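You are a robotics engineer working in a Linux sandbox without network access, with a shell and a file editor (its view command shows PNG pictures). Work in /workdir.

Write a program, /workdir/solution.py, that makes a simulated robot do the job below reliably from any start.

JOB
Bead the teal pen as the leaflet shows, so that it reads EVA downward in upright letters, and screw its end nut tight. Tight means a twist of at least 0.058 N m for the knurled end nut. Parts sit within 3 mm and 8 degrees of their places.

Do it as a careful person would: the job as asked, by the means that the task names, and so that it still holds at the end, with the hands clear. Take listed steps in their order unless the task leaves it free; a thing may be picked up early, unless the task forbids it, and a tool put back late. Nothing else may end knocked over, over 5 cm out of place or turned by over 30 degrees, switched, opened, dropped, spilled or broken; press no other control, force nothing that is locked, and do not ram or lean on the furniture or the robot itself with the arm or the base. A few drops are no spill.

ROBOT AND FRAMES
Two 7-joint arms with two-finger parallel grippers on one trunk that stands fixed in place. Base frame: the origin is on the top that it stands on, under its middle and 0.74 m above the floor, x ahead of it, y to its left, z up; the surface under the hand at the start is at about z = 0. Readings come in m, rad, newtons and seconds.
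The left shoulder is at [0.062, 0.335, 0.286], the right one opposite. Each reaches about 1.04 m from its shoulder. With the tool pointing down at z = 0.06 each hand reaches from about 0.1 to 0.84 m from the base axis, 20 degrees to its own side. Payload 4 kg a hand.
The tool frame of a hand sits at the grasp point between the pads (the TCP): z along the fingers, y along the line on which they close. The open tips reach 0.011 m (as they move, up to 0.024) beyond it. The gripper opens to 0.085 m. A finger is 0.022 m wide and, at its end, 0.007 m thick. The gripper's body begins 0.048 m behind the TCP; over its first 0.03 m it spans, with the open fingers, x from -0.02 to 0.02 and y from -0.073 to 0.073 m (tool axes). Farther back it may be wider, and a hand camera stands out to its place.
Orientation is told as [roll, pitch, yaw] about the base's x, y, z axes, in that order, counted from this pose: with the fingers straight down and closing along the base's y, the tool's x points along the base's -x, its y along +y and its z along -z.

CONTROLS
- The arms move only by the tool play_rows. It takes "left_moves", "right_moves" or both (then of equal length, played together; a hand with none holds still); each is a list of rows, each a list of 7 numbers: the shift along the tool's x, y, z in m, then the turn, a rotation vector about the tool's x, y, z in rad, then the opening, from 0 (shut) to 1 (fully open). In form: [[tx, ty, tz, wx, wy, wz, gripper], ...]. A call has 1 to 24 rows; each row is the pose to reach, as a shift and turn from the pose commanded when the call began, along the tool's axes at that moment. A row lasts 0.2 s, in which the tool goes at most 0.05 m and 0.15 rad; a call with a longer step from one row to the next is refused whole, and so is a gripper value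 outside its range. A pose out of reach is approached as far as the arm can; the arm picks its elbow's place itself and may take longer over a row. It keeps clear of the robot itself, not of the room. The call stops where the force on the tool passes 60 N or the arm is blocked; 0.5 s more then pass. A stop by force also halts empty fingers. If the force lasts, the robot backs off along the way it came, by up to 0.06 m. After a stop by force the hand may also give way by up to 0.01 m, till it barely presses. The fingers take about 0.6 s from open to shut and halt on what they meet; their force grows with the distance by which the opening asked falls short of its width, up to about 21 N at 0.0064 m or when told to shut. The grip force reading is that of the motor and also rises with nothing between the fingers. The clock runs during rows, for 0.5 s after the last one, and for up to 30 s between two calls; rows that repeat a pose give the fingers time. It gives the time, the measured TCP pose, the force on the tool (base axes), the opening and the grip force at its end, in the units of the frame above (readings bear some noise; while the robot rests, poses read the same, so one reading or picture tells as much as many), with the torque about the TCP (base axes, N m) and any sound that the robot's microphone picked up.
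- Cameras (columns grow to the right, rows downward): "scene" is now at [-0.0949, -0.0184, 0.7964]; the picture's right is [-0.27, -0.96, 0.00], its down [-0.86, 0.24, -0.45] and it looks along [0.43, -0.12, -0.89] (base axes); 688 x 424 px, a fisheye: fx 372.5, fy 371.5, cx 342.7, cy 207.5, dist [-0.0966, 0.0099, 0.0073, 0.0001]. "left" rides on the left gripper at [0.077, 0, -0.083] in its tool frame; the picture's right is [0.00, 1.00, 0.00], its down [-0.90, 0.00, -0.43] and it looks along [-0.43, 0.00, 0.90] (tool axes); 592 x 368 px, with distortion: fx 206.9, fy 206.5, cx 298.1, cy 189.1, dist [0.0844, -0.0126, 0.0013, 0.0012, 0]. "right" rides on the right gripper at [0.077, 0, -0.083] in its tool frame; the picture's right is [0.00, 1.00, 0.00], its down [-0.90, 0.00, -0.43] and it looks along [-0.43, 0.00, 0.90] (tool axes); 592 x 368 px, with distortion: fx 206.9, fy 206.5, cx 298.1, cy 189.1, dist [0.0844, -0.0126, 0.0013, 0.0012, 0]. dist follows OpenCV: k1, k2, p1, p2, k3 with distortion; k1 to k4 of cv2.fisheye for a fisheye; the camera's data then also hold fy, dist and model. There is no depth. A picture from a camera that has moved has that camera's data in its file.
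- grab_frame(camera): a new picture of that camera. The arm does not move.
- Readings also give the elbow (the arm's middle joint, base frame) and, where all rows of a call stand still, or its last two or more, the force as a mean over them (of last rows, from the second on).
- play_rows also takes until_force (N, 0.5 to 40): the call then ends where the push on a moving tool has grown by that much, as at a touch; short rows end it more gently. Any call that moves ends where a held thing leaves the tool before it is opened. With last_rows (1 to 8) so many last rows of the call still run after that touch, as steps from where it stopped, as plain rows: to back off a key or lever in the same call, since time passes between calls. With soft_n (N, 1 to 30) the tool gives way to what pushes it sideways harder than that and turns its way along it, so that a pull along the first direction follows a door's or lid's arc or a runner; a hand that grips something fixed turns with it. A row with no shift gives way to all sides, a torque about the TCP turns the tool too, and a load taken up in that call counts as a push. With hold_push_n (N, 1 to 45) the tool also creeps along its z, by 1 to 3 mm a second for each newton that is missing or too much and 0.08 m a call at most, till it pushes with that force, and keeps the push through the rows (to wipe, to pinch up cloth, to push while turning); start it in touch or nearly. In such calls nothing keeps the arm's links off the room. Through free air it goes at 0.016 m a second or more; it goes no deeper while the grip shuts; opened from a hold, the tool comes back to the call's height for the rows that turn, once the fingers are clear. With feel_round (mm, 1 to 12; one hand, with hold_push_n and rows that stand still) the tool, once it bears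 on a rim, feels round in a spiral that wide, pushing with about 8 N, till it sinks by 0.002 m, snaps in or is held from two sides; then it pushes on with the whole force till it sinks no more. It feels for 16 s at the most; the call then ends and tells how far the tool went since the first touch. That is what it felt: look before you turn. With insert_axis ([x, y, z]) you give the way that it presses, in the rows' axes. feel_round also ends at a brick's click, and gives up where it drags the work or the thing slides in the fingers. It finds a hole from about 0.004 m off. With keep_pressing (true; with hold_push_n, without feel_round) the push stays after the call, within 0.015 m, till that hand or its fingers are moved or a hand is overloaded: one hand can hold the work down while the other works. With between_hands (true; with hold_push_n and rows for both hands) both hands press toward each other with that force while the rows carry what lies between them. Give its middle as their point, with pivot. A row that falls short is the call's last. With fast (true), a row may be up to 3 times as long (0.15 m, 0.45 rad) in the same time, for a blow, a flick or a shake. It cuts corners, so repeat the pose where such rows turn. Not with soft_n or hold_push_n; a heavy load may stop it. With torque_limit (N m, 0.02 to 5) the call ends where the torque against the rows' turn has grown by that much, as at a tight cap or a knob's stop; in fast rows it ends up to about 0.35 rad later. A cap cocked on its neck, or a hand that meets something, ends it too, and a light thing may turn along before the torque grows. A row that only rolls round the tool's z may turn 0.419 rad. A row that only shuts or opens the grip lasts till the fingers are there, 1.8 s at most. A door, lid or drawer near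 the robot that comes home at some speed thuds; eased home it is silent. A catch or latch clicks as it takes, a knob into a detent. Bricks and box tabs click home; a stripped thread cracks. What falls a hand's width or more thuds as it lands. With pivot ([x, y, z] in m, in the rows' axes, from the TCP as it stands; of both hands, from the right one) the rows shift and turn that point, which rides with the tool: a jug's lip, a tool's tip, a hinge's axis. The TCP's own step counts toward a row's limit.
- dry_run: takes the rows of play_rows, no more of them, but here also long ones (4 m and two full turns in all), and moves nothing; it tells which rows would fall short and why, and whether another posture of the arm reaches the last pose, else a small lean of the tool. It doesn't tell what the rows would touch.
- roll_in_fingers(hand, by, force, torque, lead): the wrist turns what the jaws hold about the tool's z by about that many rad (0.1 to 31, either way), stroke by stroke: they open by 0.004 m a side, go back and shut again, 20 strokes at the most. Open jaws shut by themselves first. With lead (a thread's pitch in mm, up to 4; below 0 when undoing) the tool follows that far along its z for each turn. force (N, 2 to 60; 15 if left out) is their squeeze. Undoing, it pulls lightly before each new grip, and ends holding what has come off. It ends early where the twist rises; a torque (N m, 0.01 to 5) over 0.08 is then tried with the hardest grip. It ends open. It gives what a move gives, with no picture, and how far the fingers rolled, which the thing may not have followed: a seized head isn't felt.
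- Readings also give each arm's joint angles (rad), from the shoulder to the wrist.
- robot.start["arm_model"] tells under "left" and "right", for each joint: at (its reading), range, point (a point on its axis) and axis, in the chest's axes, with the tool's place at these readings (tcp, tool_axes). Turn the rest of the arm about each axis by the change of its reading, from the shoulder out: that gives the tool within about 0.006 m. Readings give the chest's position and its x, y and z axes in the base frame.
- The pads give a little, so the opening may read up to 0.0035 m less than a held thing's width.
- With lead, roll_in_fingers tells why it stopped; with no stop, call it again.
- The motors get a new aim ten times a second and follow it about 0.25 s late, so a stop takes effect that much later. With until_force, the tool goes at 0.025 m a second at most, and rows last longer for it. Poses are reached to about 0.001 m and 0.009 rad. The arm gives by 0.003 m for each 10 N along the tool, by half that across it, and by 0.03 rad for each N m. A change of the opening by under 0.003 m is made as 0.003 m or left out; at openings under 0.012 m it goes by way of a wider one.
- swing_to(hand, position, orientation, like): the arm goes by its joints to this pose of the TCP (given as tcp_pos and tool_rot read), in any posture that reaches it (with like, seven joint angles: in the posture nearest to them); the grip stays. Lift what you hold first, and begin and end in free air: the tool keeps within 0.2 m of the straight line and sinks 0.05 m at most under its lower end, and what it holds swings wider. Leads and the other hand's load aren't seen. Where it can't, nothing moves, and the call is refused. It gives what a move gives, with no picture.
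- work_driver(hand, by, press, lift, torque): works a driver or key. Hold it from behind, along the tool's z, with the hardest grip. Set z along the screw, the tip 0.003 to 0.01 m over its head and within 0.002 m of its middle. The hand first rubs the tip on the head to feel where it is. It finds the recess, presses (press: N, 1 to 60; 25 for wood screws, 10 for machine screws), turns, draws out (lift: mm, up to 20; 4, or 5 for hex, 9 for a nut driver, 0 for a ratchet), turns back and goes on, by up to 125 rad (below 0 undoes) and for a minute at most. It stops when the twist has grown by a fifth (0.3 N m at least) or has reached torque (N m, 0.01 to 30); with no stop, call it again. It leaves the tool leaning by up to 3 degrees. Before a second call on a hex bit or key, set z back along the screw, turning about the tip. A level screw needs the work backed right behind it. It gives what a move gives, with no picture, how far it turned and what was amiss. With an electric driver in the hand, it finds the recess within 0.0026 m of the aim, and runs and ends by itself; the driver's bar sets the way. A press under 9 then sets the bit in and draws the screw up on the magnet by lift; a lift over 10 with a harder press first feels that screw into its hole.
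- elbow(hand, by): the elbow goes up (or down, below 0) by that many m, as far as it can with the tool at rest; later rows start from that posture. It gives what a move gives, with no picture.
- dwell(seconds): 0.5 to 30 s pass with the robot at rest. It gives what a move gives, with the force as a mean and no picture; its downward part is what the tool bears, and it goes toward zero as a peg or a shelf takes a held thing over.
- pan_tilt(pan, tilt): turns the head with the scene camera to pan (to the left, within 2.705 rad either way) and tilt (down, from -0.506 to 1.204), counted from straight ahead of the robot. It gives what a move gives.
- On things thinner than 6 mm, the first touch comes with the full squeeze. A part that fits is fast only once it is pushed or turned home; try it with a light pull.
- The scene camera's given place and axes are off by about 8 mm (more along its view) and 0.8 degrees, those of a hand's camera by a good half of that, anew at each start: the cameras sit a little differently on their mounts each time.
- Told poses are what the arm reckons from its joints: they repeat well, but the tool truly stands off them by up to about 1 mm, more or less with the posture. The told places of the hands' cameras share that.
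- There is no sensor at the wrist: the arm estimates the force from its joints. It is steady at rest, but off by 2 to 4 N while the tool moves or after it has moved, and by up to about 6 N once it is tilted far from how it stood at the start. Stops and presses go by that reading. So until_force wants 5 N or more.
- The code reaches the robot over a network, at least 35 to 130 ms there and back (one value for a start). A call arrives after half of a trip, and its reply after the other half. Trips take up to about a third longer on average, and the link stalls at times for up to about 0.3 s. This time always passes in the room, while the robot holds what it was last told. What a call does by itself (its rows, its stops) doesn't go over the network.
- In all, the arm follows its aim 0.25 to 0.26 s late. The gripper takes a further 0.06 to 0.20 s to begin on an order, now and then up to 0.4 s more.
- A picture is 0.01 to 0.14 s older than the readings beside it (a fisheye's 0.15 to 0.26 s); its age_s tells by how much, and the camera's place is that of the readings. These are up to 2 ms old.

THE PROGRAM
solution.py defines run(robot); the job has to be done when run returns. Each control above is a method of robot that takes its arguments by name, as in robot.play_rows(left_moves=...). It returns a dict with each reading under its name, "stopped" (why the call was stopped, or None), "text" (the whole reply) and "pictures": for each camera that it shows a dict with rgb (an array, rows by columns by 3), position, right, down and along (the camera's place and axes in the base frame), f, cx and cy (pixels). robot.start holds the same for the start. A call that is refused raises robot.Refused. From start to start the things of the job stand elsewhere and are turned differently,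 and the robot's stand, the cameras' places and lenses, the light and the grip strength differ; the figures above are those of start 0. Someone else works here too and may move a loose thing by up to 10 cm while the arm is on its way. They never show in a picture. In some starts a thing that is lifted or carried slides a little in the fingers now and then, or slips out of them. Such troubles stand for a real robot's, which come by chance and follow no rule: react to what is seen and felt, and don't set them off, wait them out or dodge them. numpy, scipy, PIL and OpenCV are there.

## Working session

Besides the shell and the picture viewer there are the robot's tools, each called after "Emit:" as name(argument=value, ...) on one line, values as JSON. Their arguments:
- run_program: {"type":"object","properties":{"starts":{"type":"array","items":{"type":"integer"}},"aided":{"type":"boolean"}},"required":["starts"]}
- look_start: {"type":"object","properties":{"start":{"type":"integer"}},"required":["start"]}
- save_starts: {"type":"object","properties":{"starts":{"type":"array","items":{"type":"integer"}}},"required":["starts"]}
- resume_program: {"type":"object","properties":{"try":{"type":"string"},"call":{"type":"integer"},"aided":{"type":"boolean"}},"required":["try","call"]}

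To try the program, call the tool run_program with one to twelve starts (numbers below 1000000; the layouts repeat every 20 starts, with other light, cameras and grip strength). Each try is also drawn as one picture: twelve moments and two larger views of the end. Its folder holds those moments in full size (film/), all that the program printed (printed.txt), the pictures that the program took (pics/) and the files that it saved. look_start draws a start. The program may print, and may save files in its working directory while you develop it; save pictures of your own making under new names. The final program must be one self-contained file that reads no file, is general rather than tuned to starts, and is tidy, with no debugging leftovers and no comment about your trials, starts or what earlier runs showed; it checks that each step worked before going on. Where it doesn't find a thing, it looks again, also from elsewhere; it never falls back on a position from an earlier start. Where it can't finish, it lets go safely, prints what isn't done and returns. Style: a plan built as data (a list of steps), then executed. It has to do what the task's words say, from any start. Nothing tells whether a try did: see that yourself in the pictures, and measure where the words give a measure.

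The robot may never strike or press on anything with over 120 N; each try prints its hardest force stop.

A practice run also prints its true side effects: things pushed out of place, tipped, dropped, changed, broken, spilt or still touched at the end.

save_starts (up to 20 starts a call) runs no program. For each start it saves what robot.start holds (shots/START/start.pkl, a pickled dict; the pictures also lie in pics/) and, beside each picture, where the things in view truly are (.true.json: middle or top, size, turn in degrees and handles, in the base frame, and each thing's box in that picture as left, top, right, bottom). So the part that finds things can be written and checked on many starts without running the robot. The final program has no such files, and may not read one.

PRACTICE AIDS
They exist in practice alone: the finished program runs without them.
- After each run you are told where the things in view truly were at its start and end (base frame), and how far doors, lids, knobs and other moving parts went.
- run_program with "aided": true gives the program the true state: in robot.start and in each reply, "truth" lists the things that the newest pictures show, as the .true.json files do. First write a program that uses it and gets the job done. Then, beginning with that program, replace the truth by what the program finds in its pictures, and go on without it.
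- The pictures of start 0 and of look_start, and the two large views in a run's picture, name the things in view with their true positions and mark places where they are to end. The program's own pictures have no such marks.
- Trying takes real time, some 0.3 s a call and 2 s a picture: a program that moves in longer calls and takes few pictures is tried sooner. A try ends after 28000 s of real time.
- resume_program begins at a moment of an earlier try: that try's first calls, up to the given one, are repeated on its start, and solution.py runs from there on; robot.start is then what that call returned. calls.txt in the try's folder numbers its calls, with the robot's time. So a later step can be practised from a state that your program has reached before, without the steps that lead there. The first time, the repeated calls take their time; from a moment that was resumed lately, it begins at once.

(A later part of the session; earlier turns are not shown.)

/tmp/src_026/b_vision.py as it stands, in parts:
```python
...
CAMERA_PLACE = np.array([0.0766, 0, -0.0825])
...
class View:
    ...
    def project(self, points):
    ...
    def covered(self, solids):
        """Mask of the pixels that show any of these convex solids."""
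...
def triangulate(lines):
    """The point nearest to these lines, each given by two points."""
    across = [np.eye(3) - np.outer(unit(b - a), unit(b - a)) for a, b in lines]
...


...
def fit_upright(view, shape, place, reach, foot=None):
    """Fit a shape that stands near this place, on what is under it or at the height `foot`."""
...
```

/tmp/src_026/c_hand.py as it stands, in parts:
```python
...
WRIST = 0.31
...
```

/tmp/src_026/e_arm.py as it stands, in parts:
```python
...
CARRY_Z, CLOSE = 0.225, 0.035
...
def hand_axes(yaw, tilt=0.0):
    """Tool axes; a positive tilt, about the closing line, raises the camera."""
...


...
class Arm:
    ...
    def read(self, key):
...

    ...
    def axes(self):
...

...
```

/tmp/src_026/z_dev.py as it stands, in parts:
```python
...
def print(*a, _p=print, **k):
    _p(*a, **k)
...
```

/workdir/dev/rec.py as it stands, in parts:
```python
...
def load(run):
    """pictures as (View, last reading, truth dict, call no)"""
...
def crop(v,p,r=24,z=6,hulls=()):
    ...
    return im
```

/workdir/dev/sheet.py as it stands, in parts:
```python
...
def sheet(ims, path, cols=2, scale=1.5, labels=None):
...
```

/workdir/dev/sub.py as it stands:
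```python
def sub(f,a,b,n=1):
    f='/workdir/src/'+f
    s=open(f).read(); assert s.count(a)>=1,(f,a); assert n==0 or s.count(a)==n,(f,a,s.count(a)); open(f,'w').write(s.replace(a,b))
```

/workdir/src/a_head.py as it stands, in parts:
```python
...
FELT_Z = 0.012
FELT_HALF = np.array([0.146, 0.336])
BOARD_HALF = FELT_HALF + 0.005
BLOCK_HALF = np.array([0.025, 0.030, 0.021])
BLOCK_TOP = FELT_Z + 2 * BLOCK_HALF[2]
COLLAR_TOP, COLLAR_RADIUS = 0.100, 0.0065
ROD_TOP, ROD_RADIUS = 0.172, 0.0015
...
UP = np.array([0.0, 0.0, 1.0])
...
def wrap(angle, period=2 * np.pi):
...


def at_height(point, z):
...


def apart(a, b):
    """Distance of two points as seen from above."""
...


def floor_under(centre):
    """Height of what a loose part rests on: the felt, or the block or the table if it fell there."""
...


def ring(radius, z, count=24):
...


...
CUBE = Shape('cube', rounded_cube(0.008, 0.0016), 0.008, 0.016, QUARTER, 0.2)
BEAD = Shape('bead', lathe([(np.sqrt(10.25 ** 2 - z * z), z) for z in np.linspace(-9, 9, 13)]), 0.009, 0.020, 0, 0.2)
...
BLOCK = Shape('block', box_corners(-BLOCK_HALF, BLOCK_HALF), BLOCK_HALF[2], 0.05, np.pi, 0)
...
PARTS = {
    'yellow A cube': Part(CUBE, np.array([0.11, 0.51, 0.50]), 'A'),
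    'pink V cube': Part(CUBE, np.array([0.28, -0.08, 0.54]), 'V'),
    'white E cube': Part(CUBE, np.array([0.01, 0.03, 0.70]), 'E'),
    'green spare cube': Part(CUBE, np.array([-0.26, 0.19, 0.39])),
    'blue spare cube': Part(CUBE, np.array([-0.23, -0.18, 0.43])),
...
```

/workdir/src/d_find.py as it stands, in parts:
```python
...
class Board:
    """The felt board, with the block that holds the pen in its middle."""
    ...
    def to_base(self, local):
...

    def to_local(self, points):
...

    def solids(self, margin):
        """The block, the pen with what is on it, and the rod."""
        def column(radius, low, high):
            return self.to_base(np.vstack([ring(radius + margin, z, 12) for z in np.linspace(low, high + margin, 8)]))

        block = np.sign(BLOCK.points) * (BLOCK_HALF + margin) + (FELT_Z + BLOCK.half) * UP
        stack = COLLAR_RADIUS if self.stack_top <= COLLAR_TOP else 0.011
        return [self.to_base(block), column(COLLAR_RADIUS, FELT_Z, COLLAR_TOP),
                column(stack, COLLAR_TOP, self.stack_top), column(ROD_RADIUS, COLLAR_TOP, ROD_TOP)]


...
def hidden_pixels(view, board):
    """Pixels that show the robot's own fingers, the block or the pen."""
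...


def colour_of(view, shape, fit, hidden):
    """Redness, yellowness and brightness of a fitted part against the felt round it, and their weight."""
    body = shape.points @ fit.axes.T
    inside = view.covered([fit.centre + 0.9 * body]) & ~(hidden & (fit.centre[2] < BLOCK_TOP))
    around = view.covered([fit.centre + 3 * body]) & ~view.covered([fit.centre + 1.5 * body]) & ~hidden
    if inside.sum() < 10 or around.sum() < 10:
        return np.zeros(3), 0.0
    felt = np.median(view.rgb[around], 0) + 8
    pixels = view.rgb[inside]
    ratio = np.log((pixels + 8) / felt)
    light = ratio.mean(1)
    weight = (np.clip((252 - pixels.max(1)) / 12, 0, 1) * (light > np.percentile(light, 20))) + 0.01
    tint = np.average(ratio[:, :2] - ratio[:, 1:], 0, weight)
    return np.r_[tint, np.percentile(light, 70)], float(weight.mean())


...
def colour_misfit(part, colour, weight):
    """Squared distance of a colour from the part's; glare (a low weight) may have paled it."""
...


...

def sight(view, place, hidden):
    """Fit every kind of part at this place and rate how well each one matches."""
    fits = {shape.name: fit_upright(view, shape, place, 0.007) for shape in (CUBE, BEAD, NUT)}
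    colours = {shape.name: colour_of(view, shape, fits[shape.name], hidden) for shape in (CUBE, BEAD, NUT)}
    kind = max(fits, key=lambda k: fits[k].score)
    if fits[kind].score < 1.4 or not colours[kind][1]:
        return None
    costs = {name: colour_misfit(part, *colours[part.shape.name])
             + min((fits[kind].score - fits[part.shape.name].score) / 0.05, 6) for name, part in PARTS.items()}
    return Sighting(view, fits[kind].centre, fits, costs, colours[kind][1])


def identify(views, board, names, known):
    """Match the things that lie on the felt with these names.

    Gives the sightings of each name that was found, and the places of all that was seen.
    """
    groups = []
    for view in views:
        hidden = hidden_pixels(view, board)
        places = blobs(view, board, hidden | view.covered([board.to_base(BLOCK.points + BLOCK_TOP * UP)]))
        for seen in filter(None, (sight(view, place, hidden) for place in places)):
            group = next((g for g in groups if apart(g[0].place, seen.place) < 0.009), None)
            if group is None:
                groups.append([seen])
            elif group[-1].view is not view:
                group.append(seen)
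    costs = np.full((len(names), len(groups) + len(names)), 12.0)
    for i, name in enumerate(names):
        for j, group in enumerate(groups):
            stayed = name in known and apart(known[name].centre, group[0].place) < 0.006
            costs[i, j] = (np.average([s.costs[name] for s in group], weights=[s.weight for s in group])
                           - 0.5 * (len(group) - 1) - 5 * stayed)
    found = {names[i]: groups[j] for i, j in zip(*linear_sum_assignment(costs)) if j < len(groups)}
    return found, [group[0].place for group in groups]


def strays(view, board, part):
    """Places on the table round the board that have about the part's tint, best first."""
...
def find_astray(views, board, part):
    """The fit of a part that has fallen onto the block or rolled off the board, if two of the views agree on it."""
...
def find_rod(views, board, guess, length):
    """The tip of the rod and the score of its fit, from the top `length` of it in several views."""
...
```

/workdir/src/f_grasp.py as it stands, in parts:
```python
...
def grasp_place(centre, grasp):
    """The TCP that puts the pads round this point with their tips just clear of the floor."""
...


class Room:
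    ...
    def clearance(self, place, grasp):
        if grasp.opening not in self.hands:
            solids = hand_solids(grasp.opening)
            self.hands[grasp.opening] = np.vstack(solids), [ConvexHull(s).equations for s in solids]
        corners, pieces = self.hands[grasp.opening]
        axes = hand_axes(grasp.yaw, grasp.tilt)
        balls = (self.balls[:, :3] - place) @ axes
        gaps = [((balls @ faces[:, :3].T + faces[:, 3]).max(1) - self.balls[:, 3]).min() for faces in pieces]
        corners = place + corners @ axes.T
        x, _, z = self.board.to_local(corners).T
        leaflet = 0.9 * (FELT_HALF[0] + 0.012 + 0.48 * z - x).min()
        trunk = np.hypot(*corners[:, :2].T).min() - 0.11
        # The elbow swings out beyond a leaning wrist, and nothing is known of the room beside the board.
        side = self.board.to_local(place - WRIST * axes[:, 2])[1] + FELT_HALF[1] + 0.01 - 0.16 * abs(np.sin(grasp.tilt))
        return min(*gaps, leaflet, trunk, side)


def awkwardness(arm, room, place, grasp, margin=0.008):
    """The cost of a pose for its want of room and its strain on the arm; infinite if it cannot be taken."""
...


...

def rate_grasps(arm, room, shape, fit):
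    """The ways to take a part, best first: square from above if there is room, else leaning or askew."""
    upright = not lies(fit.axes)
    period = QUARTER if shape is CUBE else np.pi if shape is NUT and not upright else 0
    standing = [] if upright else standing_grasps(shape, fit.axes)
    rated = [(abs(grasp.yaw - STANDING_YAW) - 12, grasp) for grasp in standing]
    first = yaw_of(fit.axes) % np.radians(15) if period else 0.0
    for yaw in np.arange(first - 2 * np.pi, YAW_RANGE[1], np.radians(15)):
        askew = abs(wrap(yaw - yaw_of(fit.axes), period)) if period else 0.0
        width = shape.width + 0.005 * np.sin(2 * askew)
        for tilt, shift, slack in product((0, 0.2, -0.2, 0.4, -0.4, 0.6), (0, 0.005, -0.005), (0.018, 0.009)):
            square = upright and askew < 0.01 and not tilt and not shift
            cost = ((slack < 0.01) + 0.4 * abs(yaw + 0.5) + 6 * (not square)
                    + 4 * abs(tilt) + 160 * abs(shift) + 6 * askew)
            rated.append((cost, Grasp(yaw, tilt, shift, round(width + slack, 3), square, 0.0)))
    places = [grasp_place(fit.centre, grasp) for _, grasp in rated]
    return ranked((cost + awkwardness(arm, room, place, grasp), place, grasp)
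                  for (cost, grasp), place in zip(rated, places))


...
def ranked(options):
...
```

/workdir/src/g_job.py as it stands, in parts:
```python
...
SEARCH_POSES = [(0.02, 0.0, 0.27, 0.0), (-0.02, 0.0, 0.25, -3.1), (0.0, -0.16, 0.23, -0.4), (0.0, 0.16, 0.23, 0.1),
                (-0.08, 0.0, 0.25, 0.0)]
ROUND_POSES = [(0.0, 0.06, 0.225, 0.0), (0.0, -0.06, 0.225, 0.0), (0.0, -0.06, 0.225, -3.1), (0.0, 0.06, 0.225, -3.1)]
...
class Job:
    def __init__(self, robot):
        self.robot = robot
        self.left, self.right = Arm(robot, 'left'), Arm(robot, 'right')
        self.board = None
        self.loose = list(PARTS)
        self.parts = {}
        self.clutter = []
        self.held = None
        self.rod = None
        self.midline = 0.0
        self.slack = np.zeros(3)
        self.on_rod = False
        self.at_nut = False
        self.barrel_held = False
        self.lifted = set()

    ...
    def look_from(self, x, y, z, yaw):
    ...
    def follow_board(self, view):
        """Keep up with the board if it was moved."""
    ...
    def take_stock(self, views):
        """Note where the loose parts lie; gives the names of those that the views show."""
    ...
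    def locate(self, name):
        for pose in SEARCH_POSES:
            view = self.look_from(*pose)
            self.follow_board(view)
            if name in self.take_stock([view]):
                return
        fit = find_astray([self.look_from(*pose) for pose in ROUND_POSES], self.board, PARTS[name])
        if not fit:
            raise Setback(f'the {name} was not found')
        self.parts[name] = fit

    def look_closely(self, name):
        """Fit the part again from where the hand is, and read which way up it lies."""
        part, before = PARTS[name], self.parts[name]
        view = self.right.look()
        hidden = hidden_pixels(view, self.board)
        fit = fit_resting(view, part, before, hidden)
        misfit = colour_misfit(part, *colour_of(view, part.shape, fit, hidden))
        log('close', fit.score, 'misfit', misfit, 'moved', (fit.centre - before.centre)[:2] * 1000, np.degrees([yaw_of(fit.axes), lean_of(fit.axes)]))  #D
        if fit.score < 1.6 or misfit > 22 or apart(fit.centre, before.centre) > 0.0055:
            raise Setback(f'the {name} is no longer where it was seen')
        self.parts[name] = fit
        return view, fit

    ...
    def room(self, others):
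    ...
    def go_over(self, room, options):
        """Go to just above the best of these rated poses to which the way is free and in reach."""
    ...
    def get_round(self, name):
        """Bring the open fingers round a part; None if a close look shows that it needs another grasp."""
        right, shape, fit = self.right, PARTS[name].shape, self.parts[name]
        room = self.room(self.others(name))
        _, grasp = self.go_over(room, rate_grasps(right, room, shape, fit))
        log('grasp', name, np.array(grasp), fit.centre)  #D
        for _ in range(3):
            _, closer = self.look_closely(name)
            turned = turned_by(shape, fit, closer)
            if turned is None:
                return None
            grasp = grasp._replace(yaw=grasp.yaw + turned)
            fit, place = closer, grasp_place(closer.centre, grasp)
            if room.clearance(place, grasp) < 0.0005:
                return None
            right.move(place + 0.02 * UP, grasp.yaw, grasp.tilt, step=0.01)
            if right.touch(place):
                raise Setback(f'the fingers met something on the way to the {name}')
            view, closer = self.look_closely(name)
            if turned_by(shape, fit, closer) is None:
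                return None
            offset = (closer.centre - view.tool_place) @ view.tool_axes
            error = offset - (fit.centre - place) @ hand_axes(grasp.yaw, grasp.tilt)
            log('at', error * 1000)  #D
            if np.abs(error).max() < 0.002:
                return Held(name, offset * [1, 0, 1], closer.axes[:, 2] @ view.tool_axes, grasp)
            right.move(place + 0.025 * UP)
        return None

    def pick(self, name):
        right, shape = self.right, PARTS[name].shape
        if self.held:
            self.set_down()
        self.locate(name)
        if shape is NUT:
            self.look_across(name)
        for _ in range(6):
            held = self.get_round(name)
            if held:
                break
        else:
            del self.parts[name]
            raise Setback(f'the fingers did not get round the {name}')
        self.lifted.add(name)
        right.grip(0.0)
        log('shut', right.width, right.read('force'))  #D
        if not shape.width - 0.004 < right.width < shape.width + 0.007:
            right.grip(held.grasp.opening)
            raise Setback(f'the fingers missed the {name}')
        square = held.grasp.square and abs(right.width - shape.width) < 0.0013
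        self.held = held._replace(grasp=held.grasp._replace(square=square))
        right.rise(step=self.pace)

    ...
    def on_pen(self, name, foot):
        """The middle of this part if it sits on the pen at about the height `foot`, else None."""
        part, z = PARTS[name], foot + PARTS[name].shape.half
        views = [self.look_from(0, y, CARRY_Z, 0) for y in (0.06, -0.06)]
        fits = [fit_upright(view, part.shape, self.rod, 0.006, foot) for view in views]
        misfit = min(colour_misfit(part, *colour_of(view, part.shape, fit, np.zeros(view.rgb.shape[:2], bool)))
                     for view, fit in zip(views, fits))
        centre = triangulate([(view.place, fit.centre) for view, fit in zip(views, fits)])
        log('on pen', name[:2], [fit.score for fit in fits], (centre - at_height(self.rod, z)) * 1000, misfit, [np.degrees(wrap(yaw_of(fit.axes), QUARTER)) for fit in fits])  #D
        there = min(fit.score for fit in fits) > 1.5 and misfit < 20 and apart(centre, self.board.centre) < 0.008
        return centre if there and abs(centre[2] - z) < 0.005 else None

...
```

```bash
cd /workdir; grep -n "floor_under\|foot or\|fit_upright(" src/*.py | cut -c1-170; grep -h " roll \| square " runs/026_start68/log.txt runs/026_start53/log.txt 2>/dev/null | head -30; ls runs | tail -14
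```

```text
src/a_head.py:84:def floor_under(centre):
src/b_vision.py:172:def fit_upright(view, shape, place, reach, foot=None):
src/b_vision.py:174:    centre = at_height(place, (foot or floor_under(place)) + shape.half)
src/d_find.py:42:    fit = fit_upright(view, BLOCK, (x[best], y[best]), 0.025, FELT_Z)
src/d_find.py:106:    fits = {shape.name: fit_upright(view, shape, place, 0.007) for shape in (CUBE, BEAD, NUT)}
src/d_find.py:159:        fits = [fit_upright(view, shape, place, 0.007) for place in board.to_base(ring(0.022, BLOCK_TOP + 0.01, 14))]
src/d_find.py:161:        fits += [fit_upright(view, shape, place, 0.007) for place in strays(view, board, part)]
src/d_read.py:77:    centre = view.on_plane(view.project(fit.centre), (floor_under(fit.centre) + BEAD.width / 2) * UP)
src/d_read.py:93:    lying = fit_shape(view, NUT, at_height(fit.centre, floor_under(fit.centre) + NUT.width / 2), 0.004, poses)
src/d_read.py:100:    hidden = hidden & (floor_under(before.centre) == FELT_Z)
src/d_read.py:101:    fit = fit_upright(view, part.shape, before.centre, 0.006)
src/f_grasp.py:22:    tip_z = floor_under(centre) + TIP_CLEARANCE + 0.009 * abs(np.sin(grasp.tilt))
src/g_job.py:82:        blocks = [fit_upright(view, BLOCK, block.centre, 0.02) for view in views]
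src/g_job.py:104:        fit = fit_upright(view, BLOCK, self.board.centre, 0.006, FELT_Z)
src/g_job.py:291:            fits = [fit_upright(view, BEAD, self.rod, 0.005, board.stack_top - 2 * BEAD.half) for view in views]
src/g_job.py:336:        fits = [fit_upright(view, part.shape, self.rod, 0.006, foot) for view in views]
c290 p75 t461 roll [0.3145 0.0287 0.193] None 12.01 -2.36
c292 p76 t520 roll [0.3145 0.028 0.1895] None 12.01 -1.871
c294 p77 t562 roll [0.3148 0.0286 0.1877] the twist at the wrist rose to the torque asked for 4.73 -0.597
c296 p78 t569 roll [0.3146 0.0284 0.1877] None 0.803 -1.412
c298 p79 t577 roll [0.3144 0.0283 0.1875] None 0.803 -2.18
c323 p85 t624 roll [0.3117 0.0271 0.1919] None 0.803 1.155
c325 p86 t631 roll [0.3118 0.0274 0.1917] None 0.803 0.431
c349 p92 t672 roll [0.3117 0.0255 0.1927] None 0.803 1.108
c351 p93 t685 roll [0.3134 0.0256 0.1928] the twist at the wrist rose to the torque asked for 0.279 0.74
c357 p94 t694 square 0.0195 [0.0002 0.0017 0.1157] [0.20 -0.10 -0.80]
c368 p95 t718 square 0.0195 [0.0004 0.0028 0.1155] [1.30 2.80 1.30]
c379 p96 t740 square 0.0195 [0.0001 0.0026 0.1169] [1.00 1.60 1.10]
c390 p97 t763 square 0.0191 [0.0003 0.002 0.1155] [1.20 4.30 -0.20]
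c401 p98 t785 square 0.0191 [0.001 0.0021 0.1171] [2.00 1.40 1.30]
c412 p99 t806 square 0.0191 [-0.0001 0.003 0.1168] [-0.50 2.80 -0.20]
c423 p100 t828 square 0.0156 [-0.0001 0.0025 0.1154] [3.40 1.10 -0.10]
c427 p101 t833 square 0.0156 [0 0.0022 0.1318] [1.30 0.30 -1.30]
025_start72
025_start77
026_start68
026_start75
026_start82
026_start83
026_start85
026_start86
026_start87
026_start92
026_start93
026_start94
026_start95
026_start96
```

```bash
cd /workdir; cat > /tmp/e1.py <<'EOF'
exec(open('/workdir/dev/sub.py').read())
sub('b_vision.py', "(foot or floor_under(place)) + shape.half", "(floor_under(place) if foot is None else foot) + shape.half")
sub('g_job.py', "fit_upright(view, BLOCK, block.centre, 0.02) for", "fit_upright(view, BLOCK, block.centre, 0.02, FELT_Z) for")

# colour against the felt, also for strays
sub('d_find.py', '''def colour_of(view, shape, fit, hidden):
    """Redness, yellowness and brightness of a fitted part against the felt round it, and their weight."""
    body = shape.points @ fit.axes.T
    inside = view.covered([fit.centre + 0.9 * body]) & ~(hidden & (fit.centre[2] < BLOCK_TOP))
    around = view.covered([fit.centre + 3 * body]) & ~view.covered([fit.centre + 1.5 * body]) & ~hidden
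''', '''def colour_of(view, board, shape, fit, hidden):
    """Redness, yellowness and brightness of a fitted part against the felt near it, and their weight."""
    body = shape.points @ fit.axes.T
    inside = view.covered([fit.centre + 0.9 * body]) & ~(hidden & (fit.centre[2] < BLOCK_TOP))
    near = fit.centre if floor_under(fit.centre) else board.nearest_on_felt(fit.centre, 0.035)
    around = view.covered([near + 3 * body]) & ~view.covered([fit.centre + 1.5 * body]) & ~hidden
''')
sub('d_find.py', '''    def solids(self, margin):''', '''    def nearest_on_felt(self, point, margin):
        return self.to_base([*np.clip(self.to_local(point)[:2], margin - FELT_HALF, FELT_HALF - margin), FELT_Z])

    def solids(self, margin):''')
sub('d_find.py', 'def sight(view, place, hidden):', 'def sight(view, board, place, hidden):')
sub('d_find.py', 'colour_of(view, shape, fits[shape.name], hidden) for', 'colour_of(view, board, shape, fits[shape.name], hidden) for')
sub('d_find.py', 'sight(view, place, hidden) for place', 'sight(view, board, place, hidden) for place')
sub('d_find.py', '''        fits = [fit_upright(view, shape, place, 0.007) for place in board.to_base(ring(0.022, BLOCK_TOP + 0.01, 14))]
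        fits = [fit for fit in fits if colour_misfit(part, *colour_of(view, shape, fit, hidden)) < 14]
        fits += [fit_upright(view, shape, place, 0.007) for place in strays(view, board, part)]
        seen += [(view, fit) for fit in fits if fit.score > 1.5]
''', '''        places = [*board.to_base(ring(0.022, BLOCK_TOP + 0.01, 14)), *strays(view, board, part)]
        fits = [fit_upright(view, shape, place, 0.007) for place in places]
        seen += [(view, fit) for fit in fits
                 if fit.score > 1.5 and colour_misfit(part, *colour_of(view, board, shape, fit, hidden)) < 14]
''')
sub('g_job.py', 'colour_of(view, part.shape, fit, hidden))', 'colour_of(view, self.board, part.shape, fit, hidden))')
sub('g_job.py', '''        misfit = min(colour_misfit(part, *colour_of(view, part.shape, fit, np.zeros(view.rgb.shape[:2], bool)))
''', '''        nothing = np.zeros(views[0].rgb.shape[:2], bool)
        misfit = min(colour_misfit(part, *colour_of(view, self.board, part.shape, fit, nothing))
''')
sub('g_job.py', '''        for pose in SEARCH_POSES:
            view = self.look_from(*pose)
            self.follow_board(view)
            if name in self.take_stock([view]):
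                return
        fit = find_astray([self.look_from(*pose) for pose in ROUND_POSES], self.board, PARTS[name])
''', '''        views = []
        for pose in SEARCH_POSES:
            views.append(self.look_from(*pose))
            self.follow_board(views[-1])
            if name in self.take_stock(views[-1:]):
                return
        views += [self.look_from(*pose) for pose in ROUND_POSES]
        fit = find_astray(views, self.board, PARTS[name])
''')
EOF
python3 /tmp/e1.py
cat > /tmp/a5.py <<'EOF'
exec(open('/workdir/dev/rec.py').read())
import re
def log(*a): print('   ',*a)
for run,names in (('026_start96',PARTS),('025_start53',PARTS),('026_start86',PARTS)):
    P,rec=load(run)
    L=open(f'runs/{run}/log.txt').read()
    p=int(re.findall(r'c\d+ p(\d+) t\d+ on block',L)[0])
    views=[P[i][0] for i in range(p-8,p+1)]; T={}
    for i in range(p-8,p+1): T.update(P[i][2])
    board=Board(T['grey']['centre'],0.0)
    print(run,T['purple']['centre'], T['grey']['yaw'])
    board=Board(T['grey']['centre'],np.radians(wrap(T['grey']['yaw'],180)))
    for n in names:
        if 'spare' in n: continue
        t=time.time(); f=find_astray(views,board,PARTS[n]); print(n,f and f.centre*1e3,round(time.time()-t,1))
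    for v in views:
        h=hidden_pixels(v,board); part=PARTS['purple bead']
        f=fit_upright(v,BEAD,np.array(T['purple']['centre']),0.004)
        c=colour_of(v,board,BEAD,f,h)
        print('   ',np.round(v.project(f.centre)),round(f.score,2),c[0],round(c[1],2),round(colour_misfit(part,*c),1), [round(apart(s,f.centre),3) for s in strays(v,board,part)])
EOF
python3 /tmp/a5.py
```

```text
026_start96 [0.145, 0.017, 0.009] -90.0
    astray 14 []
yellow A cube None 6.9
    astray 8 []
pink V cube None 6.2
    astray 4 []
white E cube None 7.1
    astray 10 []
purple bead None 2.4
    astray 18 []
end nut None 2.0
    [326. -11.] 1.09 [0. 0. 0.] 0.0 13.8 [0.42, 0.493, 0.454]
    [273. 223.] 2.42 [ 0.3  -0.56 -0.19] 0.64 3.6 []
    [ 408. -119.] 0.39 [0. 0. 0.] 0.0 13.8 [0.466, 0.425]
    [192. -13.] 0.4 [0. 0. 0.] 0.0 13.8 [0.443, 0.501]
    [323.  81.] 2.48 [ 0.32 -0.53 -0.13] 0.52 1.3 []
    [274.  -7.] 1.84 [ 0.28 -0.69 -0.21] 0.78 12.4 [0.441, 0.426, 0.501]
    [387.  -9.] 1.33 [ 0.28 -0.66 -0.25] 0.8 10.3 [0.461]
    [239. 238.] 1.64 [0. 0. 0.] 0.0 13.8 []
    [304. 240.] 2.37 [ 0.28 -0.59 -0.2 ] 0.65 6.1 []
025_start53 [0.112, -0.074, 0.01] -90.0
    astray 24 [(1.66, [0.352, -0.063, 0.062]), (1.67, [0.278, 0.135, 0.008]), (1.65, [0.375, -0.059, 0.062]), (1.57, [0.28, 0.131, 0.008])]
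yellow A cube [352.95 -62.32  62.  ] 7.6
    astray 12 []
pink V cube None 6.5
    astray 3 []
white E cube None 7.6
    astray 5 [(1.86, [0.56, -0.281, 0.009]), (1.99, [0.561, -0.278, 0.009])]
purple bead [ 560.54 -277.66    9.  ] 2.5
    astray 26 [(1.54, [0.349, -0.064, 0.062]), (1.75, [0.351, -0.07, 0.062]), (2.31, [0.35, -0.06, 0.062]), (1.54, [0.349, -0.068, 0.062])]
end nut [350.26 -60.24  61.5 ] 1.9
    [ 296. -138.] 1.47 [0. 0. 0.] 0.0 13.8 [0.488]
    [297. 258.] 2.35 [ 0.19 -0.61 -0.17] 0.78 15.3 []
    [ 367. -237.] 0.47 [0. 0. 0.] 0.0 13.8 [0.492]
    [ 134. -194.] 0.44 [0. 0. 0.] 0.0 13.8 [0.502]
    [303. -12.] 2.01 [0. 0. 0.] 0.0 13.8 []
    [ 226. -152.] 0.39 [0. 0. 0.] 0.0 13.8 [0.495]
    [ 370. -145.] 0.52 [0. 0. 0.] 0.0 13.8 [0.49]
    [266. 274.] 1.77 [0. 0. 0.] 0.0 13.8 []
    [327. 276.] 2.3 [ 0.22 -0.66 -0.16] 0.76 15.7 []
026_start86 [0.327, -0.094, 0.064] -90.0
    astray 5 []
yellow A cube None 8.1
    astray 3 []
pink V cube None 6.5
    astray 0 []
white E cube None 8.1
    astray 29 [(2.03, [0.326, -0.094, 0.063]), (2.02, [0.326, -0.094, 0.063]), (2.02, [0.326, -0.094, 0.063]), (2.08, [0.326, -0.094, 0.063])]
purple bead [326.19 -93.22  63.  ] 2.6
    astray 17 []
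end nut None 2.1
    [279. 142.] 2.01 [ 0.33 -0.47  0.15] 0.77 0.5 [0.306, 0.219]
    [317. 127.] 2.09 [ 0.38 -0.52  0.18] 0.75 1.0 []
    [392.  90.] 2.35 [ 0.37 -0.55  0.27] 0.76 2.0 [0.294, 0.226]
    [132. 154.] 1.89 [0.17 0.45 0.19] 0.81 25.9 [0.229, 0.321]
    [279. 212.] 2.05 [ 0.3  -0.48  0.17] 0.81 0.9 []
    [233. 169.] 1.61 [0.23 0.2  0.32] 0.42 28.0 [0.229, 0.319, 0.268]
    [326. 168.] 2.12 [ 0.37 -0.53  0.27] 0.78 1.9 []
    [265. 146.] 2.23 [ 0.39 -0.51  0.34] 0.81 3.8 []
    [369. 149.] 1.99 [ 0.39 -0.53  0.06] 0.77 0.1 []
```

```bash
cd /workdir; cat > /tmp/e2.py <<'EOF'
exec(open('/workdir/dev/sub.py').read())
sub('d_find.py', '''        fits = [fit_upright(view, shape, place, 0.007) for place in places]
        seen += [(view, fit) for fit in fits
                 if fit.score > 1.5 and colour_misfit(part, *colour_of(view, board, shape, fit, hidden)) < 14]
''', '''        for fit in (fit_upright(view, shape, place, 0.007) for place in places):
            colour, weight = colour_of(view, board, shape, fit, hidden)
            if fit.score > 1.7 and weight and colour_misfit(part, colour, weight) < 14:
                seen.append((view, fit))
''')
EOF
python3 /tmp/e2.py; sed -i "s/np.radians(wrap(T\['grey'\]\['yaw'\],180))/np.radians(wrap(T['grey']['yaw']+90,180))/" /tmp/a5.py; python3 /tmp/a5.py
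```

```text
026_start96 [0.145, 0.017, 0.009] -90.0
    astray 6 []
yellow A cube None 7.4
    astray 1 []
pink V cube None 6.8
    astray 1 []
white E cube None 7.5
    astray 6 [(2.4, [0.144, 0.017, 0.009]), (2.47, [0.144, 0.016, 0.009]), (2.36, [0.144, 0.017, 0.009])]
purple bead [143.57  16.07   9.  ] 2.7
    astray 7 []
end nut None 2.3
    [326. -11.] 1.09 [0. 0. 0.] 0.0 13.8 [0.42, 0.493]
    [273. 223.] 2.42 [ 0.32 -0.31  0.01] 0.64 3.2 [0.002]
    [ 408. -119.] 0.39 [0. 0. 0.] 0.0 13.8 [0.425, 0.466]
    [192. -13.] 0.4 [0. 0. 0.] 0.0 13.8 [0.443, 0.501]
    [323.  81.] 2.48 [ 0.35 -0.32  0.1 ] 0.52 4.6 [0.002]
    [274.  -7.] 1.84 [ 0.41 -0.48 -0.1 ] 0.78 2.5 [0.429, 0.501]
    [387.  -9.] 1.33 [ 0.42 -0.46 -0.15] 0.8 4.2 [0.458]
    [239. 238.] 1.64 [0. 0. 0.] 0.0 13.8 []
    [304. 240.] 2.37 [ 0.34 -0.33  0.02] 0.65 3.6 [0.004]
025_start53 [0.112, -0.074, 0.01] -90.0
    astray 14 []
yellow A cube None 7.8
    astray 2 []
pink V cube None 7.2
    astray 0 []
white E cube None 7.5
    astray 6 [(2.34, [0.109, -0.075, 0.009]), (2.3, [0.109, -0.074, 0.009])]
purple bead [109.38 -74.62   9.  ] 2.6
    astray 19 []
end nut None 2.3
    [ 296. -138.] 1.47 [0. 0. 0.] 0.0 13.8 [0.488]
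    [297. 258.] 2.35 [ 0.35 -0.33  0.08] 0.78 4.4 [0.002]
    [ 367. -237.] 0.47 [0. 0. 0.] 0.0 13.8 [0.492]
    [ 134. -194.] 0.44 [0. 0. 0.] 0.0 13.8 [0.502]
    [303. -12.] 2.01 [0. 0. 0.] 0.0 13.8 []
    [ 226. -152.] 0.39 [0. 0. 0.] 0.0 13.8 [0.495]
    [ 370. -145.] 0.52 [0. 0. 0.] 0.0 13.8 [0.49]
    [266. 274.] 1.77 [0. 0. 0.] 0.0 13.8 []
    [327. 276.] 2.3 [ 0.38 -0.36  0.04] 0.76 5.0 [0.003]
026_start86 [0.327, -0.094, 0.064] -90.0
    astray 3 []
yellow A cube None 8.2
    astray 0 []
pink V cube None 6.7
    astray 0 []
white E cube None 7.9
    astray 14 [(2.02, [0.326, -0.094, 0.063]), (2.01, [0.326, -0.094, 0.063]), (2.09, [0.326, -0.094, 0.063]), (2.12, [0.326, -0.094, 0.063])]
purple bead [326.19 -93.22  63.  ] 2.6
    astray 5 []
end nut None 2.3
    [279. 142.] 2.01 [ 0.34 -0.47  0.14] 0.77 0.5 [0.306, 0.218]
    [317. 127.] 2.09 [ 0.39 -0.52  0.19] 0.75 1.1 []
    [392.  90.] 2.35 [ 0.37 -0.54  0.26] 0.76 1.8 [0.294, 0.226]
    [132. 154.] 1.89 [0.17 0.45 0.19] 0.81 25.9 [0.229, 0.321]
    [279. 212.] 2.05 [ 0.31 -0.49  0.17] 0.81 0.9 []
    [233. 169.] 1.61 [0.24 0.19 0.32] 0.42 27.9 [0.23, 0.319]
    [326. 168.] 2.12 [ 0.36 -0.53  0.25] 0.78 1.6 [0.238]
    [265. 146.] 2.23 [ 0.39 -0.5   0.35] 0.81 4.0 []
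    [369. 149.] 1.99 [ 0.38 -0.53  0.06] 0.77 0.1 []
```

```bash
cd /workdir; cat > /tmp/e3.py <<'EOF'
exec(open('/workdir/dev/sub.py').read())
sub('d_read.py', "hidden = hidden & (floor_under(before.centre) == FELT_Z)", "hidden = hidden & (before.centre[2] < BLOCK_TOP)")
sub('f_grasp.py', '''        x, _, z = self.board.to_local(corners).T
        leaflet = 0.9 * (FELT_HALF[0] + 0.012 + 0.48 * z - x).min()
        trunk = np.hypot(*corners[:, :2].T).min() - 0.11
        # The elbow swings out beyond a leaning wrist, and nothing is known of the room beside the board.
        side = self.board.to_local(place - WRIST * axes[:, 2])[1] + FELT_HALF[1] + 0.01 - 0.16 * abs(np.sin(grasp.tilt))
        return min(*gaps, leaflet, trunk, side)
''', '''        x, y, z = self.board.to_local(corners).T
        edge = np.maximum(abs(x) - BOARD_HALF[0], abs(y) - BOARD_HALF[1])[z < FELT_Z].min(initial=1)
        leaflet = 0.9 * (FELT_HALF[0] + 0.012 + 0.48 * z - x).min()
        trunk = np.hypot(*corners[:, :2].T).min() - 0.08
        # The elbow swings out beyond a leaning wrist, and nothing is known of the room beside the board.
        wrist = self.board.to_local(place - WRIST * axes[:, 2])
        side = wrist[1] + FELT_HALF[1] + 0.01 - 0.16 * abs(np.sin(grasp.tilt))
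        return min(*gaps, edge, leaflet, trunk, side)

    def hides(self, centre, place, grasp):
        """Whether the pen or its block stands between a part and the camera of a hand that is about to take it."""
        camera = place + hand_axes(grasp.yaw, grasp.tilt) @ CAMERA_PLACE
        x, y, z = np.abs(self.board.to_local(np.linspace(centre, [camera, camera + CLOSE * UP], 30))).T
        block = (x < BLOCK_HALF[0]) & (y < BLOCK_HALF[1]) & (z < BLOCK_TOP)
        return bool(np.any(block | (np.hypot(x, y) < 0.014) & (z < self.board.stack_top)))
''')
sub('f_grasp.py', '''def rate_grasps(arm, room, shape, fit):
    """The ways to take a part, best first: square from above if there is room, else leaning or askew."""
''', '''def rate_grasps(arm, room, shape, fit, tried=()):
    """The ways to take a part, best first: square from above if there is room, else leaning or askew.

    Yaws that were `tried` in vain count against a grasp.
    """
''')
sub('f_grasp.py', '''    places = [grasp_place(fit.centre, grasp) for _, grasp in rated]
    return ranked((cost + awkwardness(arm, room, place, grasp), place, grasp)
                  for (cost, grasp), place in zip(rated, places))
''', '''    options = []
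    for cost, grasp in rated:
        place = grasp_place(fit.centre, grasp)
        cost += 16 * room.hides(fit.centre, place, grasp) + 4 * sum(abs(grasp.yaw - yaw) < 0.4 for yaw in tried)
        options.append((cost + awkwardness(arm, room, place, grasp), place, grasp))
    return ranked(options)
''')
sub('g_job.py', '''        _, grasp = self.go_over(room, rate_grasps(right, room, shape, fit))
''', '''        tried = [yaw for centre, yaw in self.tried if apart(centre, fit.centre) < 0.008]
        _, grasp = self.go_over(room, rate_grasps(right, room, shape, fit, tried))
        self.tried.append((fit.centre, grasp.yaw))
''')
sub('g_job.py', '''        square = held.grasp.square and abs''', '''        self.tried = []
        square = held.grasp.square and abs''')
sub('g_job.py', '''        self.held = None
        self.rod = None
''', '''        self.tried = []
        self.held = None
        self.rod = None
''')
EOF
python3 /tmp/e3.py
cat > /tmp/a6.py <<'EOF'
exec(open('/workdir/dev/rec.py').read())
import re,os
rows=[]
for run in sorted(os.listdir('runs')):
    if run[:3] not in ('023','024','025','026'): continue
    try: P,rec=load(run)
    except Exception as e: continue
    L=open(f'runs/{run}/log.txt').read().splitlines()
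    n=0
    for l in L:
        m=re.match(r'c\d+ p(\d+) t\d+ rod (\S+) \[(.*)\]',l)
        if not m: continue
        p=int(m[1]); views=[P[p-1][0],P[p][0]]; T={**P[p-1][2],**P[p][2]}
        if 'grey' not in T or 'teal' not in T: continue
        on=[k for k in ('yellow','pink','white','purple') if k in T and 0.1<T[k]['centre'][2]<0.16 and apart(T[k]['centre'],T['grey']['centre'])<0.008]
        rows.append((run,p,len(on),float(m[2]),np.array(list(map(float,m[3].split()))),views,T,on))
import pickle
print(len(rows)); print(rows[5][6]['teal']); print(rows[5][6]['grey'])
out=[]
for run,p,n,score,d,views,T,on in rows:
    if n not in (2,3): continue
    board=Board(T['grey']['centre'],0.0); board.stack_top=COLLAR_TOP+0.016*n
    foot=board.centre+0.033*UP
    fits=[fit_upright(v,CUBE,board.centre,0.005,board.stack_top-0.016) for v in views]
    c=np.mean([f.centre for f in fits],0); tri=triangulate([(v.place,f.centre) for v,f in zip(views,fits)])
    tip=foot+(c-foot)*(ROD_TOP-foot[2])/(c[2]-foot[2])
    tc=np.array(T[on[-1]]['centre'])
    print(run,p,n,score,d,'cube->',(tip-board.centre)[:2]*1e3,'diff',(tip-board.centre)[:2]*1e3-d,[round(f.score,2) for f in fits],round((tri-c)[2]*1e3,1),'true',(c-tc)[:2]*1e3) if n==3 else None
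EOF
python3 /tmp/a6.py
```

```text
60
{'name': 'teal pen', 'centre': [0.314, 0.029, 0.094], 'size': [0.013, 0.013, 0.156], 'yaw': -91.0, 'tilt': 1, 'foot_top_z': [0.016, 0.172]}
{'name': 'grey project board', 'centre': [0.315, 0.03, 0.027], 'size': [0.68, 0.3, 0.054], 'yaw': -90.0, 'tilt': 0, 'foot_top_z': [0.0, 0.054]}
026_start68 64 3 2.245 [ 4.6 -2. ] cube-> [ 3.44 -3.29] diff [-1.16 -1.29] [np.float64(2.22), np.float64(2.39)] 0.0 true [-1.35 -0.54]
026_start75 45 3 2.036 [-4.6  5.8] cube-> [-4.74  6.25] diff [-0.14  0.45] [np.float64(1.81), np.float64(1.87)] 0.5 true [-0.65  0.81]
026_start82 61 3 2.282 [ 1.2 -1.4] cube-> [ 1.21 -1.08] diff [0.01 0.32] [np.float64(2.2), np.float64(2.3)] -0.3 true [-0.07  0.17]
026_start83 35 3 1.954 [-4.8  1.8] cube-> [-0.73  2.49] diff [4.07 0.69] [np.float64(2.37), np.float64(2.43)] 1.0 true [0.44 0.92]
026_start85 38 3 2.045 [ 3.2 -2.2] cube-> [ 3.02 -3.04] diff [-0.18 -0.84] [np.float64(2.23), np.float64(2.31)] 0.2 true [-0.68 -0.34]
026_start87 35 3 2.136 [ 2.2 -1.4] cube-> [ 0.96 -0.21] diff [-1.24  1.19] [np.float64(2.11), np.float64(2.22)] 0.1 true [-0.26  0.84]
026_start92 43 3 2.098 [ 2.2 -2.2] cube-> [ 3.12 -2.06] diff [0.92 0.14] [np.float64(1.87), np.float64(2.04)] 0.2 true [-0.6   0.41]
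026_start93 51 3 1.682 [ 1.4 -0.8] cube-> [ 3.85 -0.03] diff [2.45 0.77] [np.float64(1.91), np.float64(2.1)] 0.2 true [1.96 0.97]
026_start94 68 3 2.432 [-1.  -0.2] cube-> [-1.97  0.31] diff [-0.97  0.51] [np.float64(2.46), np.float64(2.54)] -0.4 true [-0.52  1.24]
026_start95 40 3 2.126 [ 3.2 -2.6] cube-> [ 3.86 -2.56] diff [0.66 0.04] [np.float64(2.39), np.float64(2.54)] -0.1 true [-0.03  0.03]
026_start96 44 3 1.679 [-3.6 -2.6] cube-> [-0.26 -4.1 ] diff [ 3.34 -1.5 ] [np.float64(1.99), np.float64(1.8)] -0.1 true [-2.2  -1.16]
```

```bash
cd /workdir; cat >> /tmp/a6.py <<'EOF'
ims=[];labs=[]
for run,p,n,score,d,views,T,on in rows:
    if n!=3: continue
    board=Board(T['grey']['centre'],0.0); board.stack_top=COLLAR_TOP+0.016*n
    foot=board.centre+0.033*UP
    fits=[fit_upright(v,CUBE,board.centre,0.005,board.stack_top-0.016) for v in views]
    c=np.mean([f.centre for f in fits],0)
    tip=foot+(c-foot)*(ROD_TOP-foot[2])/(c[2]-foot[2])
    res=[find_rod(views,board,tip,L) for L in (0.009,0.015,0.022)]
    print(run,[( ((t-tip)[:2]*1e3).round(1).tolist(),round(s,2)) for t,s in res])
    if run[-2:] in ('83','93','96','68'):
        for v,f in zip(views,fits):
            def rod(t): return np.vstack([ring(ROD_RADIUS,0)+t,ring(ROD_RADIUS,0)+t+(foot-t)*0.024/0.139])
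            ims.append(crop(v,at_height(tip,0.155),24,6,[f.centre+CUBE.points@f.axes.T,rod(res[0][0]),rod(res[2][0])])); labs.append(run[-2:])
            ims.append(crop(v,at_height(tip,0.155),24,6)); labs.append(run[-2:])
sheet(ims,'/tmp/s.png',4,1,labs)
EOF
python3 /tmp/a6.py | tail -11
```

```text
026_start68 [([-0.4, 0.4], np.float64(2.25)), ([-0.8, 0.4], np.float64(2.26)), ([-0.6, 0.4], np.float64(2.31))]
026_start75 [([-0.2, -0.4], np.float64(2.03)), ([-0.4, -0.8], np.float64(1.98)), ([-0.2, -0.8], np.float64(1.95))]
026_start82 [([0.0, 0.2], np.float64(2.29)), ([-0.2, -0.0], np.float64(2.29)), ([0.0, -0.0], np.float64(2.33))]
026_start83 [([-3.8, -0.6], np.float64(1.95)), ([0.0, -0.0], np.float64(2.17)), ([0.2, -0.0], np.float64(2.26))]
026_start85 [([-0.4, 0.4], np.float64(2.05)), ([-0.8, 0.2], np.float64(2.13)), ([-0.6, 0.2], np.float64(2.13))]
026_start87 [([0.2, -1.0], np.float64(2.14)), ([0.0, -1.0], np.float64(2.24)), ([0.2, -1.0], np.float64(2.34))]
026_start92 [([-1.6, 0.2], np.float64(2.1)), ([-1.4, 0.2], np.float64(2.05)), ([-1.0, -0.0], np.float64(2.04))]
026_start93 [([-1.4, -0.0], np.float64(1.69)), ([-1.4, -0.0], np.float64(1.93)), ([-1.2, -0.0], np.float64(2.0))]
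026_start94 [([0.2, 0.4], np.float64(2.43)), ([0.0, 0.4], np.float64(2.41)), ([0.0, 0.2], np.float64(2.52))]
026_start95 [([-1.4, -0.0], np.float64(2.13)), ([-1.2, -0.0], np.float64(2.44)), ([-1.0, -0.0], np.float64(2.5))]
026_start96 [([-2.8, -1.0], np.float64(1.66)), ([-0.4, 0.4], np.float64(1.83)), ([-0.2, 0.4], np.float64(1.8))]
```

View /tmp/s.png

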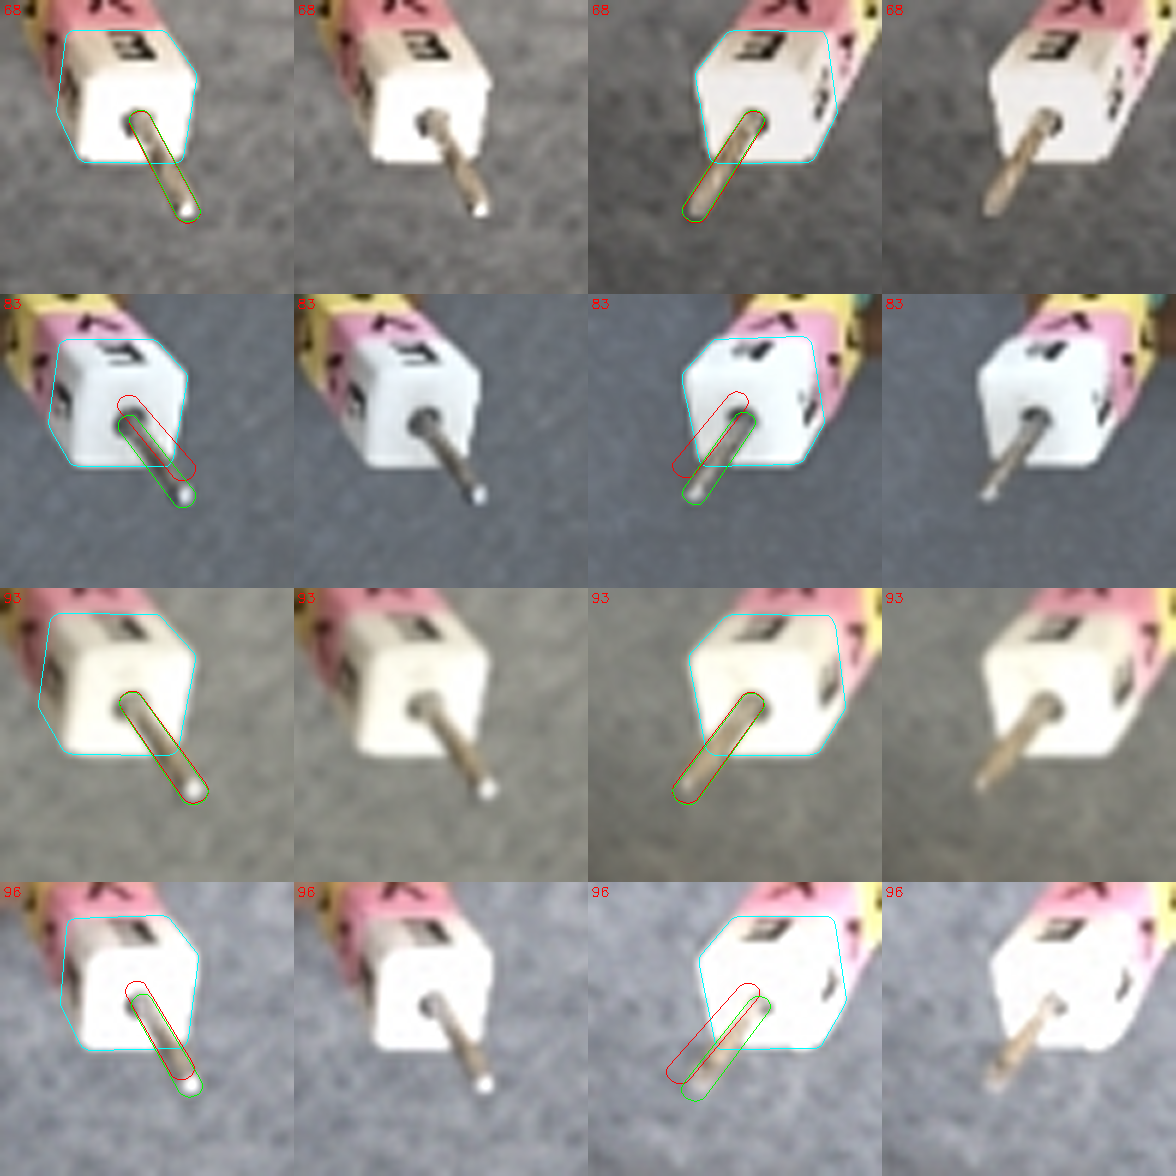

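```bash
cd /workdir; cat > /tmp/a7.py <<'EOF'
exec(open('/tmp/a6.py').read().split('out=[]')[0])
for run,p,n,score,d,views,T,on in rows:
    if n>=3: continue
    board=Board(T['grey']['centre'],0.0); board.stack_top=COLLAR_TOP+0.016*n
    g=board.centre+np.r_[d,0]/1e3
    res=[find_rod(views,board,g,L) for L in (0.02,0.03,ROD_TOP-board.stack_top-0.002)]
    print(run[-2:],n,[( ((t-res[0][0])[:2]*1e3).round(1).tolist(),round(float(s),2)) for t,s in res])
EOF
python3 /tmp/a7.py | tail -40; grep -h " rod " runs/*/log.txt | awk '{print $5}' | sort -n | head -12 | tr '\n' ' '
```

```text
{'name': 'grey project board', 'centre': [0.315, 0.03, 0.027], 'size': [0.68, 0.3, 0.054], 'yaw': -90.0, 'tilt': 0, 'foot_top_z': [0.0, 0.054]}
68 0 [([0.0, 0.0], 2.12), ([0.0, 0.0], 2.03), ([0.0, 0.0], 1.9)]
68 1 [([0.0, 0.0], 2.16), ([0.0, 0.0], 2.1), ([0.0, -0.2], 2.11)]
68 2 [([0.0, 0.0], 2.17), ([-0.2, -0.2], 2.21), ([-0.4, -0.2], 2.29)]
68 2 [([0.0, 0.0], 2.18), ([-0.2, -0.2], 2.17), ([-0.4, -0.2], 2.18)]
75 0 [([0.0, 0.0], 2.09), ([-0.2, -0.2], 1.98), ([1.0, -0.8], 1.71)]
75 1 [([0.0, 0.0], 2.13), ([0.0, 0.0], 1.95), ([0.4, -0.4], 1.86)]
75 2 [([0.0, 0.0], 1.98), ([0.0, 0.0], 1.88), ([0.8, -0.6], 1.96)]
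82 0 [([0.0, 0.0], 2.29), ([0.0, 0.0], 2.12), ([-0.8, -0.6], 2.04)]
82 1 [([0.0, 0.0], 2.18), ([0.0, 0.0], 2.13), ([-0.2, 0.0], 2.14)]
82 1 [([0.0, 0.0], 2.16), ([0.4, 0.4], 2.04), ([0.4, 0.4], 2.07)]
82 2 [([0.0, 0.0], 2.14), ([0.0, 0.0], 2.18), ([0.2, 0.2], 2.2)]
83 0 [([0.0, 0.0], 1.88), ([0.0, 0.0], 1.86), ([-0.2, 0.0], 1.83)]
83 1 [([0.0, 0.0], 1.94), ([0.0, 0.0], 1.88), ([0.2, 0.0], 2.03)]
83 2 [([0.0, 0.0], 1.83), ([-0.2, -0.2], 1.99), ([-0.2, -0.2], 2.06)]
85 0 [([0.0, 0.0], 2.04), ([0.2, 0.2], 1.96), ([-1.0, -0.8], 1.97)]
85 1 [([0.0, 0.0], 2.02), ([0.0, 0.0], 1.95), ([0.0, 0.0], 2.04)]
85 2 [([0.0, 0.0], 2.05), ([-0.2, -0.2], 2.05), ([-0.2, -0.2], 2.14)]
86 0 [([0.0, 0.0], 1.41), ([0.0, 0.0], 1.46), ([0.6, 0.6], 1.65)]
86 1 [([0.0, 0.0], 1.44), ([0.4, 0.4], 1.48), ([0.4, 0.4], 1.64)]
86 2 [([0.0, 0.0], 1.42), ([0.0, 0.2], 1.59), ([0.0, 0.2], 1.69)]
87 0 [([0.0, 0.0], 1.93), ([0.0, -0.2], 1.87), ([-1.2, -0.6], 1.84)]
87 1 [([0.0, 0.0], 1.99), ([0.2, 0.0], 1.88), ([0.0, 0.0], 2.02)]
87 2 [([0.0, 0.0], 1.79), ([-0.2, 0.0], 1.91), ([-0.2, 0.0], 2.03)]
92 0 [([0.0, 0.0], 1.99), ([-0.2, 0.0], 1.95), ([-0.2, 0.0], 1.78)]
92 1 [([0.0, 0.0], 1.94), ([0.0, 0.0], 1.83), ([0.2, 0.2], 1.94)]
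92 2 [([0.0, 0.0], 2.01), ([0.0, 0.0], 1.98), ([0.0, 0.0], 2.06)]
93 0 [([0.0, 0.0], 1.66), ([-0.2, 0.0], 1.62), ([-0.2, -0.2], 1.73)]
93 1 [([0.0, 0.0], 1.7), ([0.2, 0.0], 1.67), ([0.4, 0.0], 1.8)]
93 2 [([0.0, 0.0], 1.69), ([0.2, 0.0], 1.76), ([0.2, 0.0], 1.84)]
94 0 [([0.0, 0.0], 2.31), ([0.2, 0.0], 2.19), ([0.0, 0.2], 2.05)]
94 1 [([0.0, 0.0], 2.26), ([0.0, 0.2], 2.17), ([-0.2, 0.2], 2.25)]
94 2 [([0.0, 0.0], 2.28), ([-0.2, -0.2], 2.26), ([-0.2, -0.2], 2.35)]
94 2 [([0.0, 0.0], 2.16), ([0.0, 0.0], 2.12), ([-0.2, 0.0], 2.22)]
95 0 [([0.0, 0.0], 2.17), ([0.8, 0.8], 2.08), ([-0.2, 0.0], 2.14)]
95 1 [([0.0, 0.0], 2.18), ([0.0, 0.0], 2.11), ([0.0, 0.0], 2.17)]
95 2 [([0.0, 0.0], 2.12), ([-0.2, 0.0], 2.16), ([-0.2, 0.0], 2.23)]
96 0 [([0.0, 0.0], 1.75), ([0.0, 0.0], 1.79), ([-0.4, -0.2], 1.9)]
96 1 [([0.0, 0.0], 1.86), ([0.2, 0.0], 1.81), ([-1.0, -0.8], 1.82)]
96 2 [([0.0, 0.0], 1.8), ([-0.4, -0.2], 1.8), ([-0.4, -0.2], 1.89)]
1.408 1.42 1.441 1.443 1.465 1.522 1.526 1.528 1.556 1.563 1.564 1.574 
```

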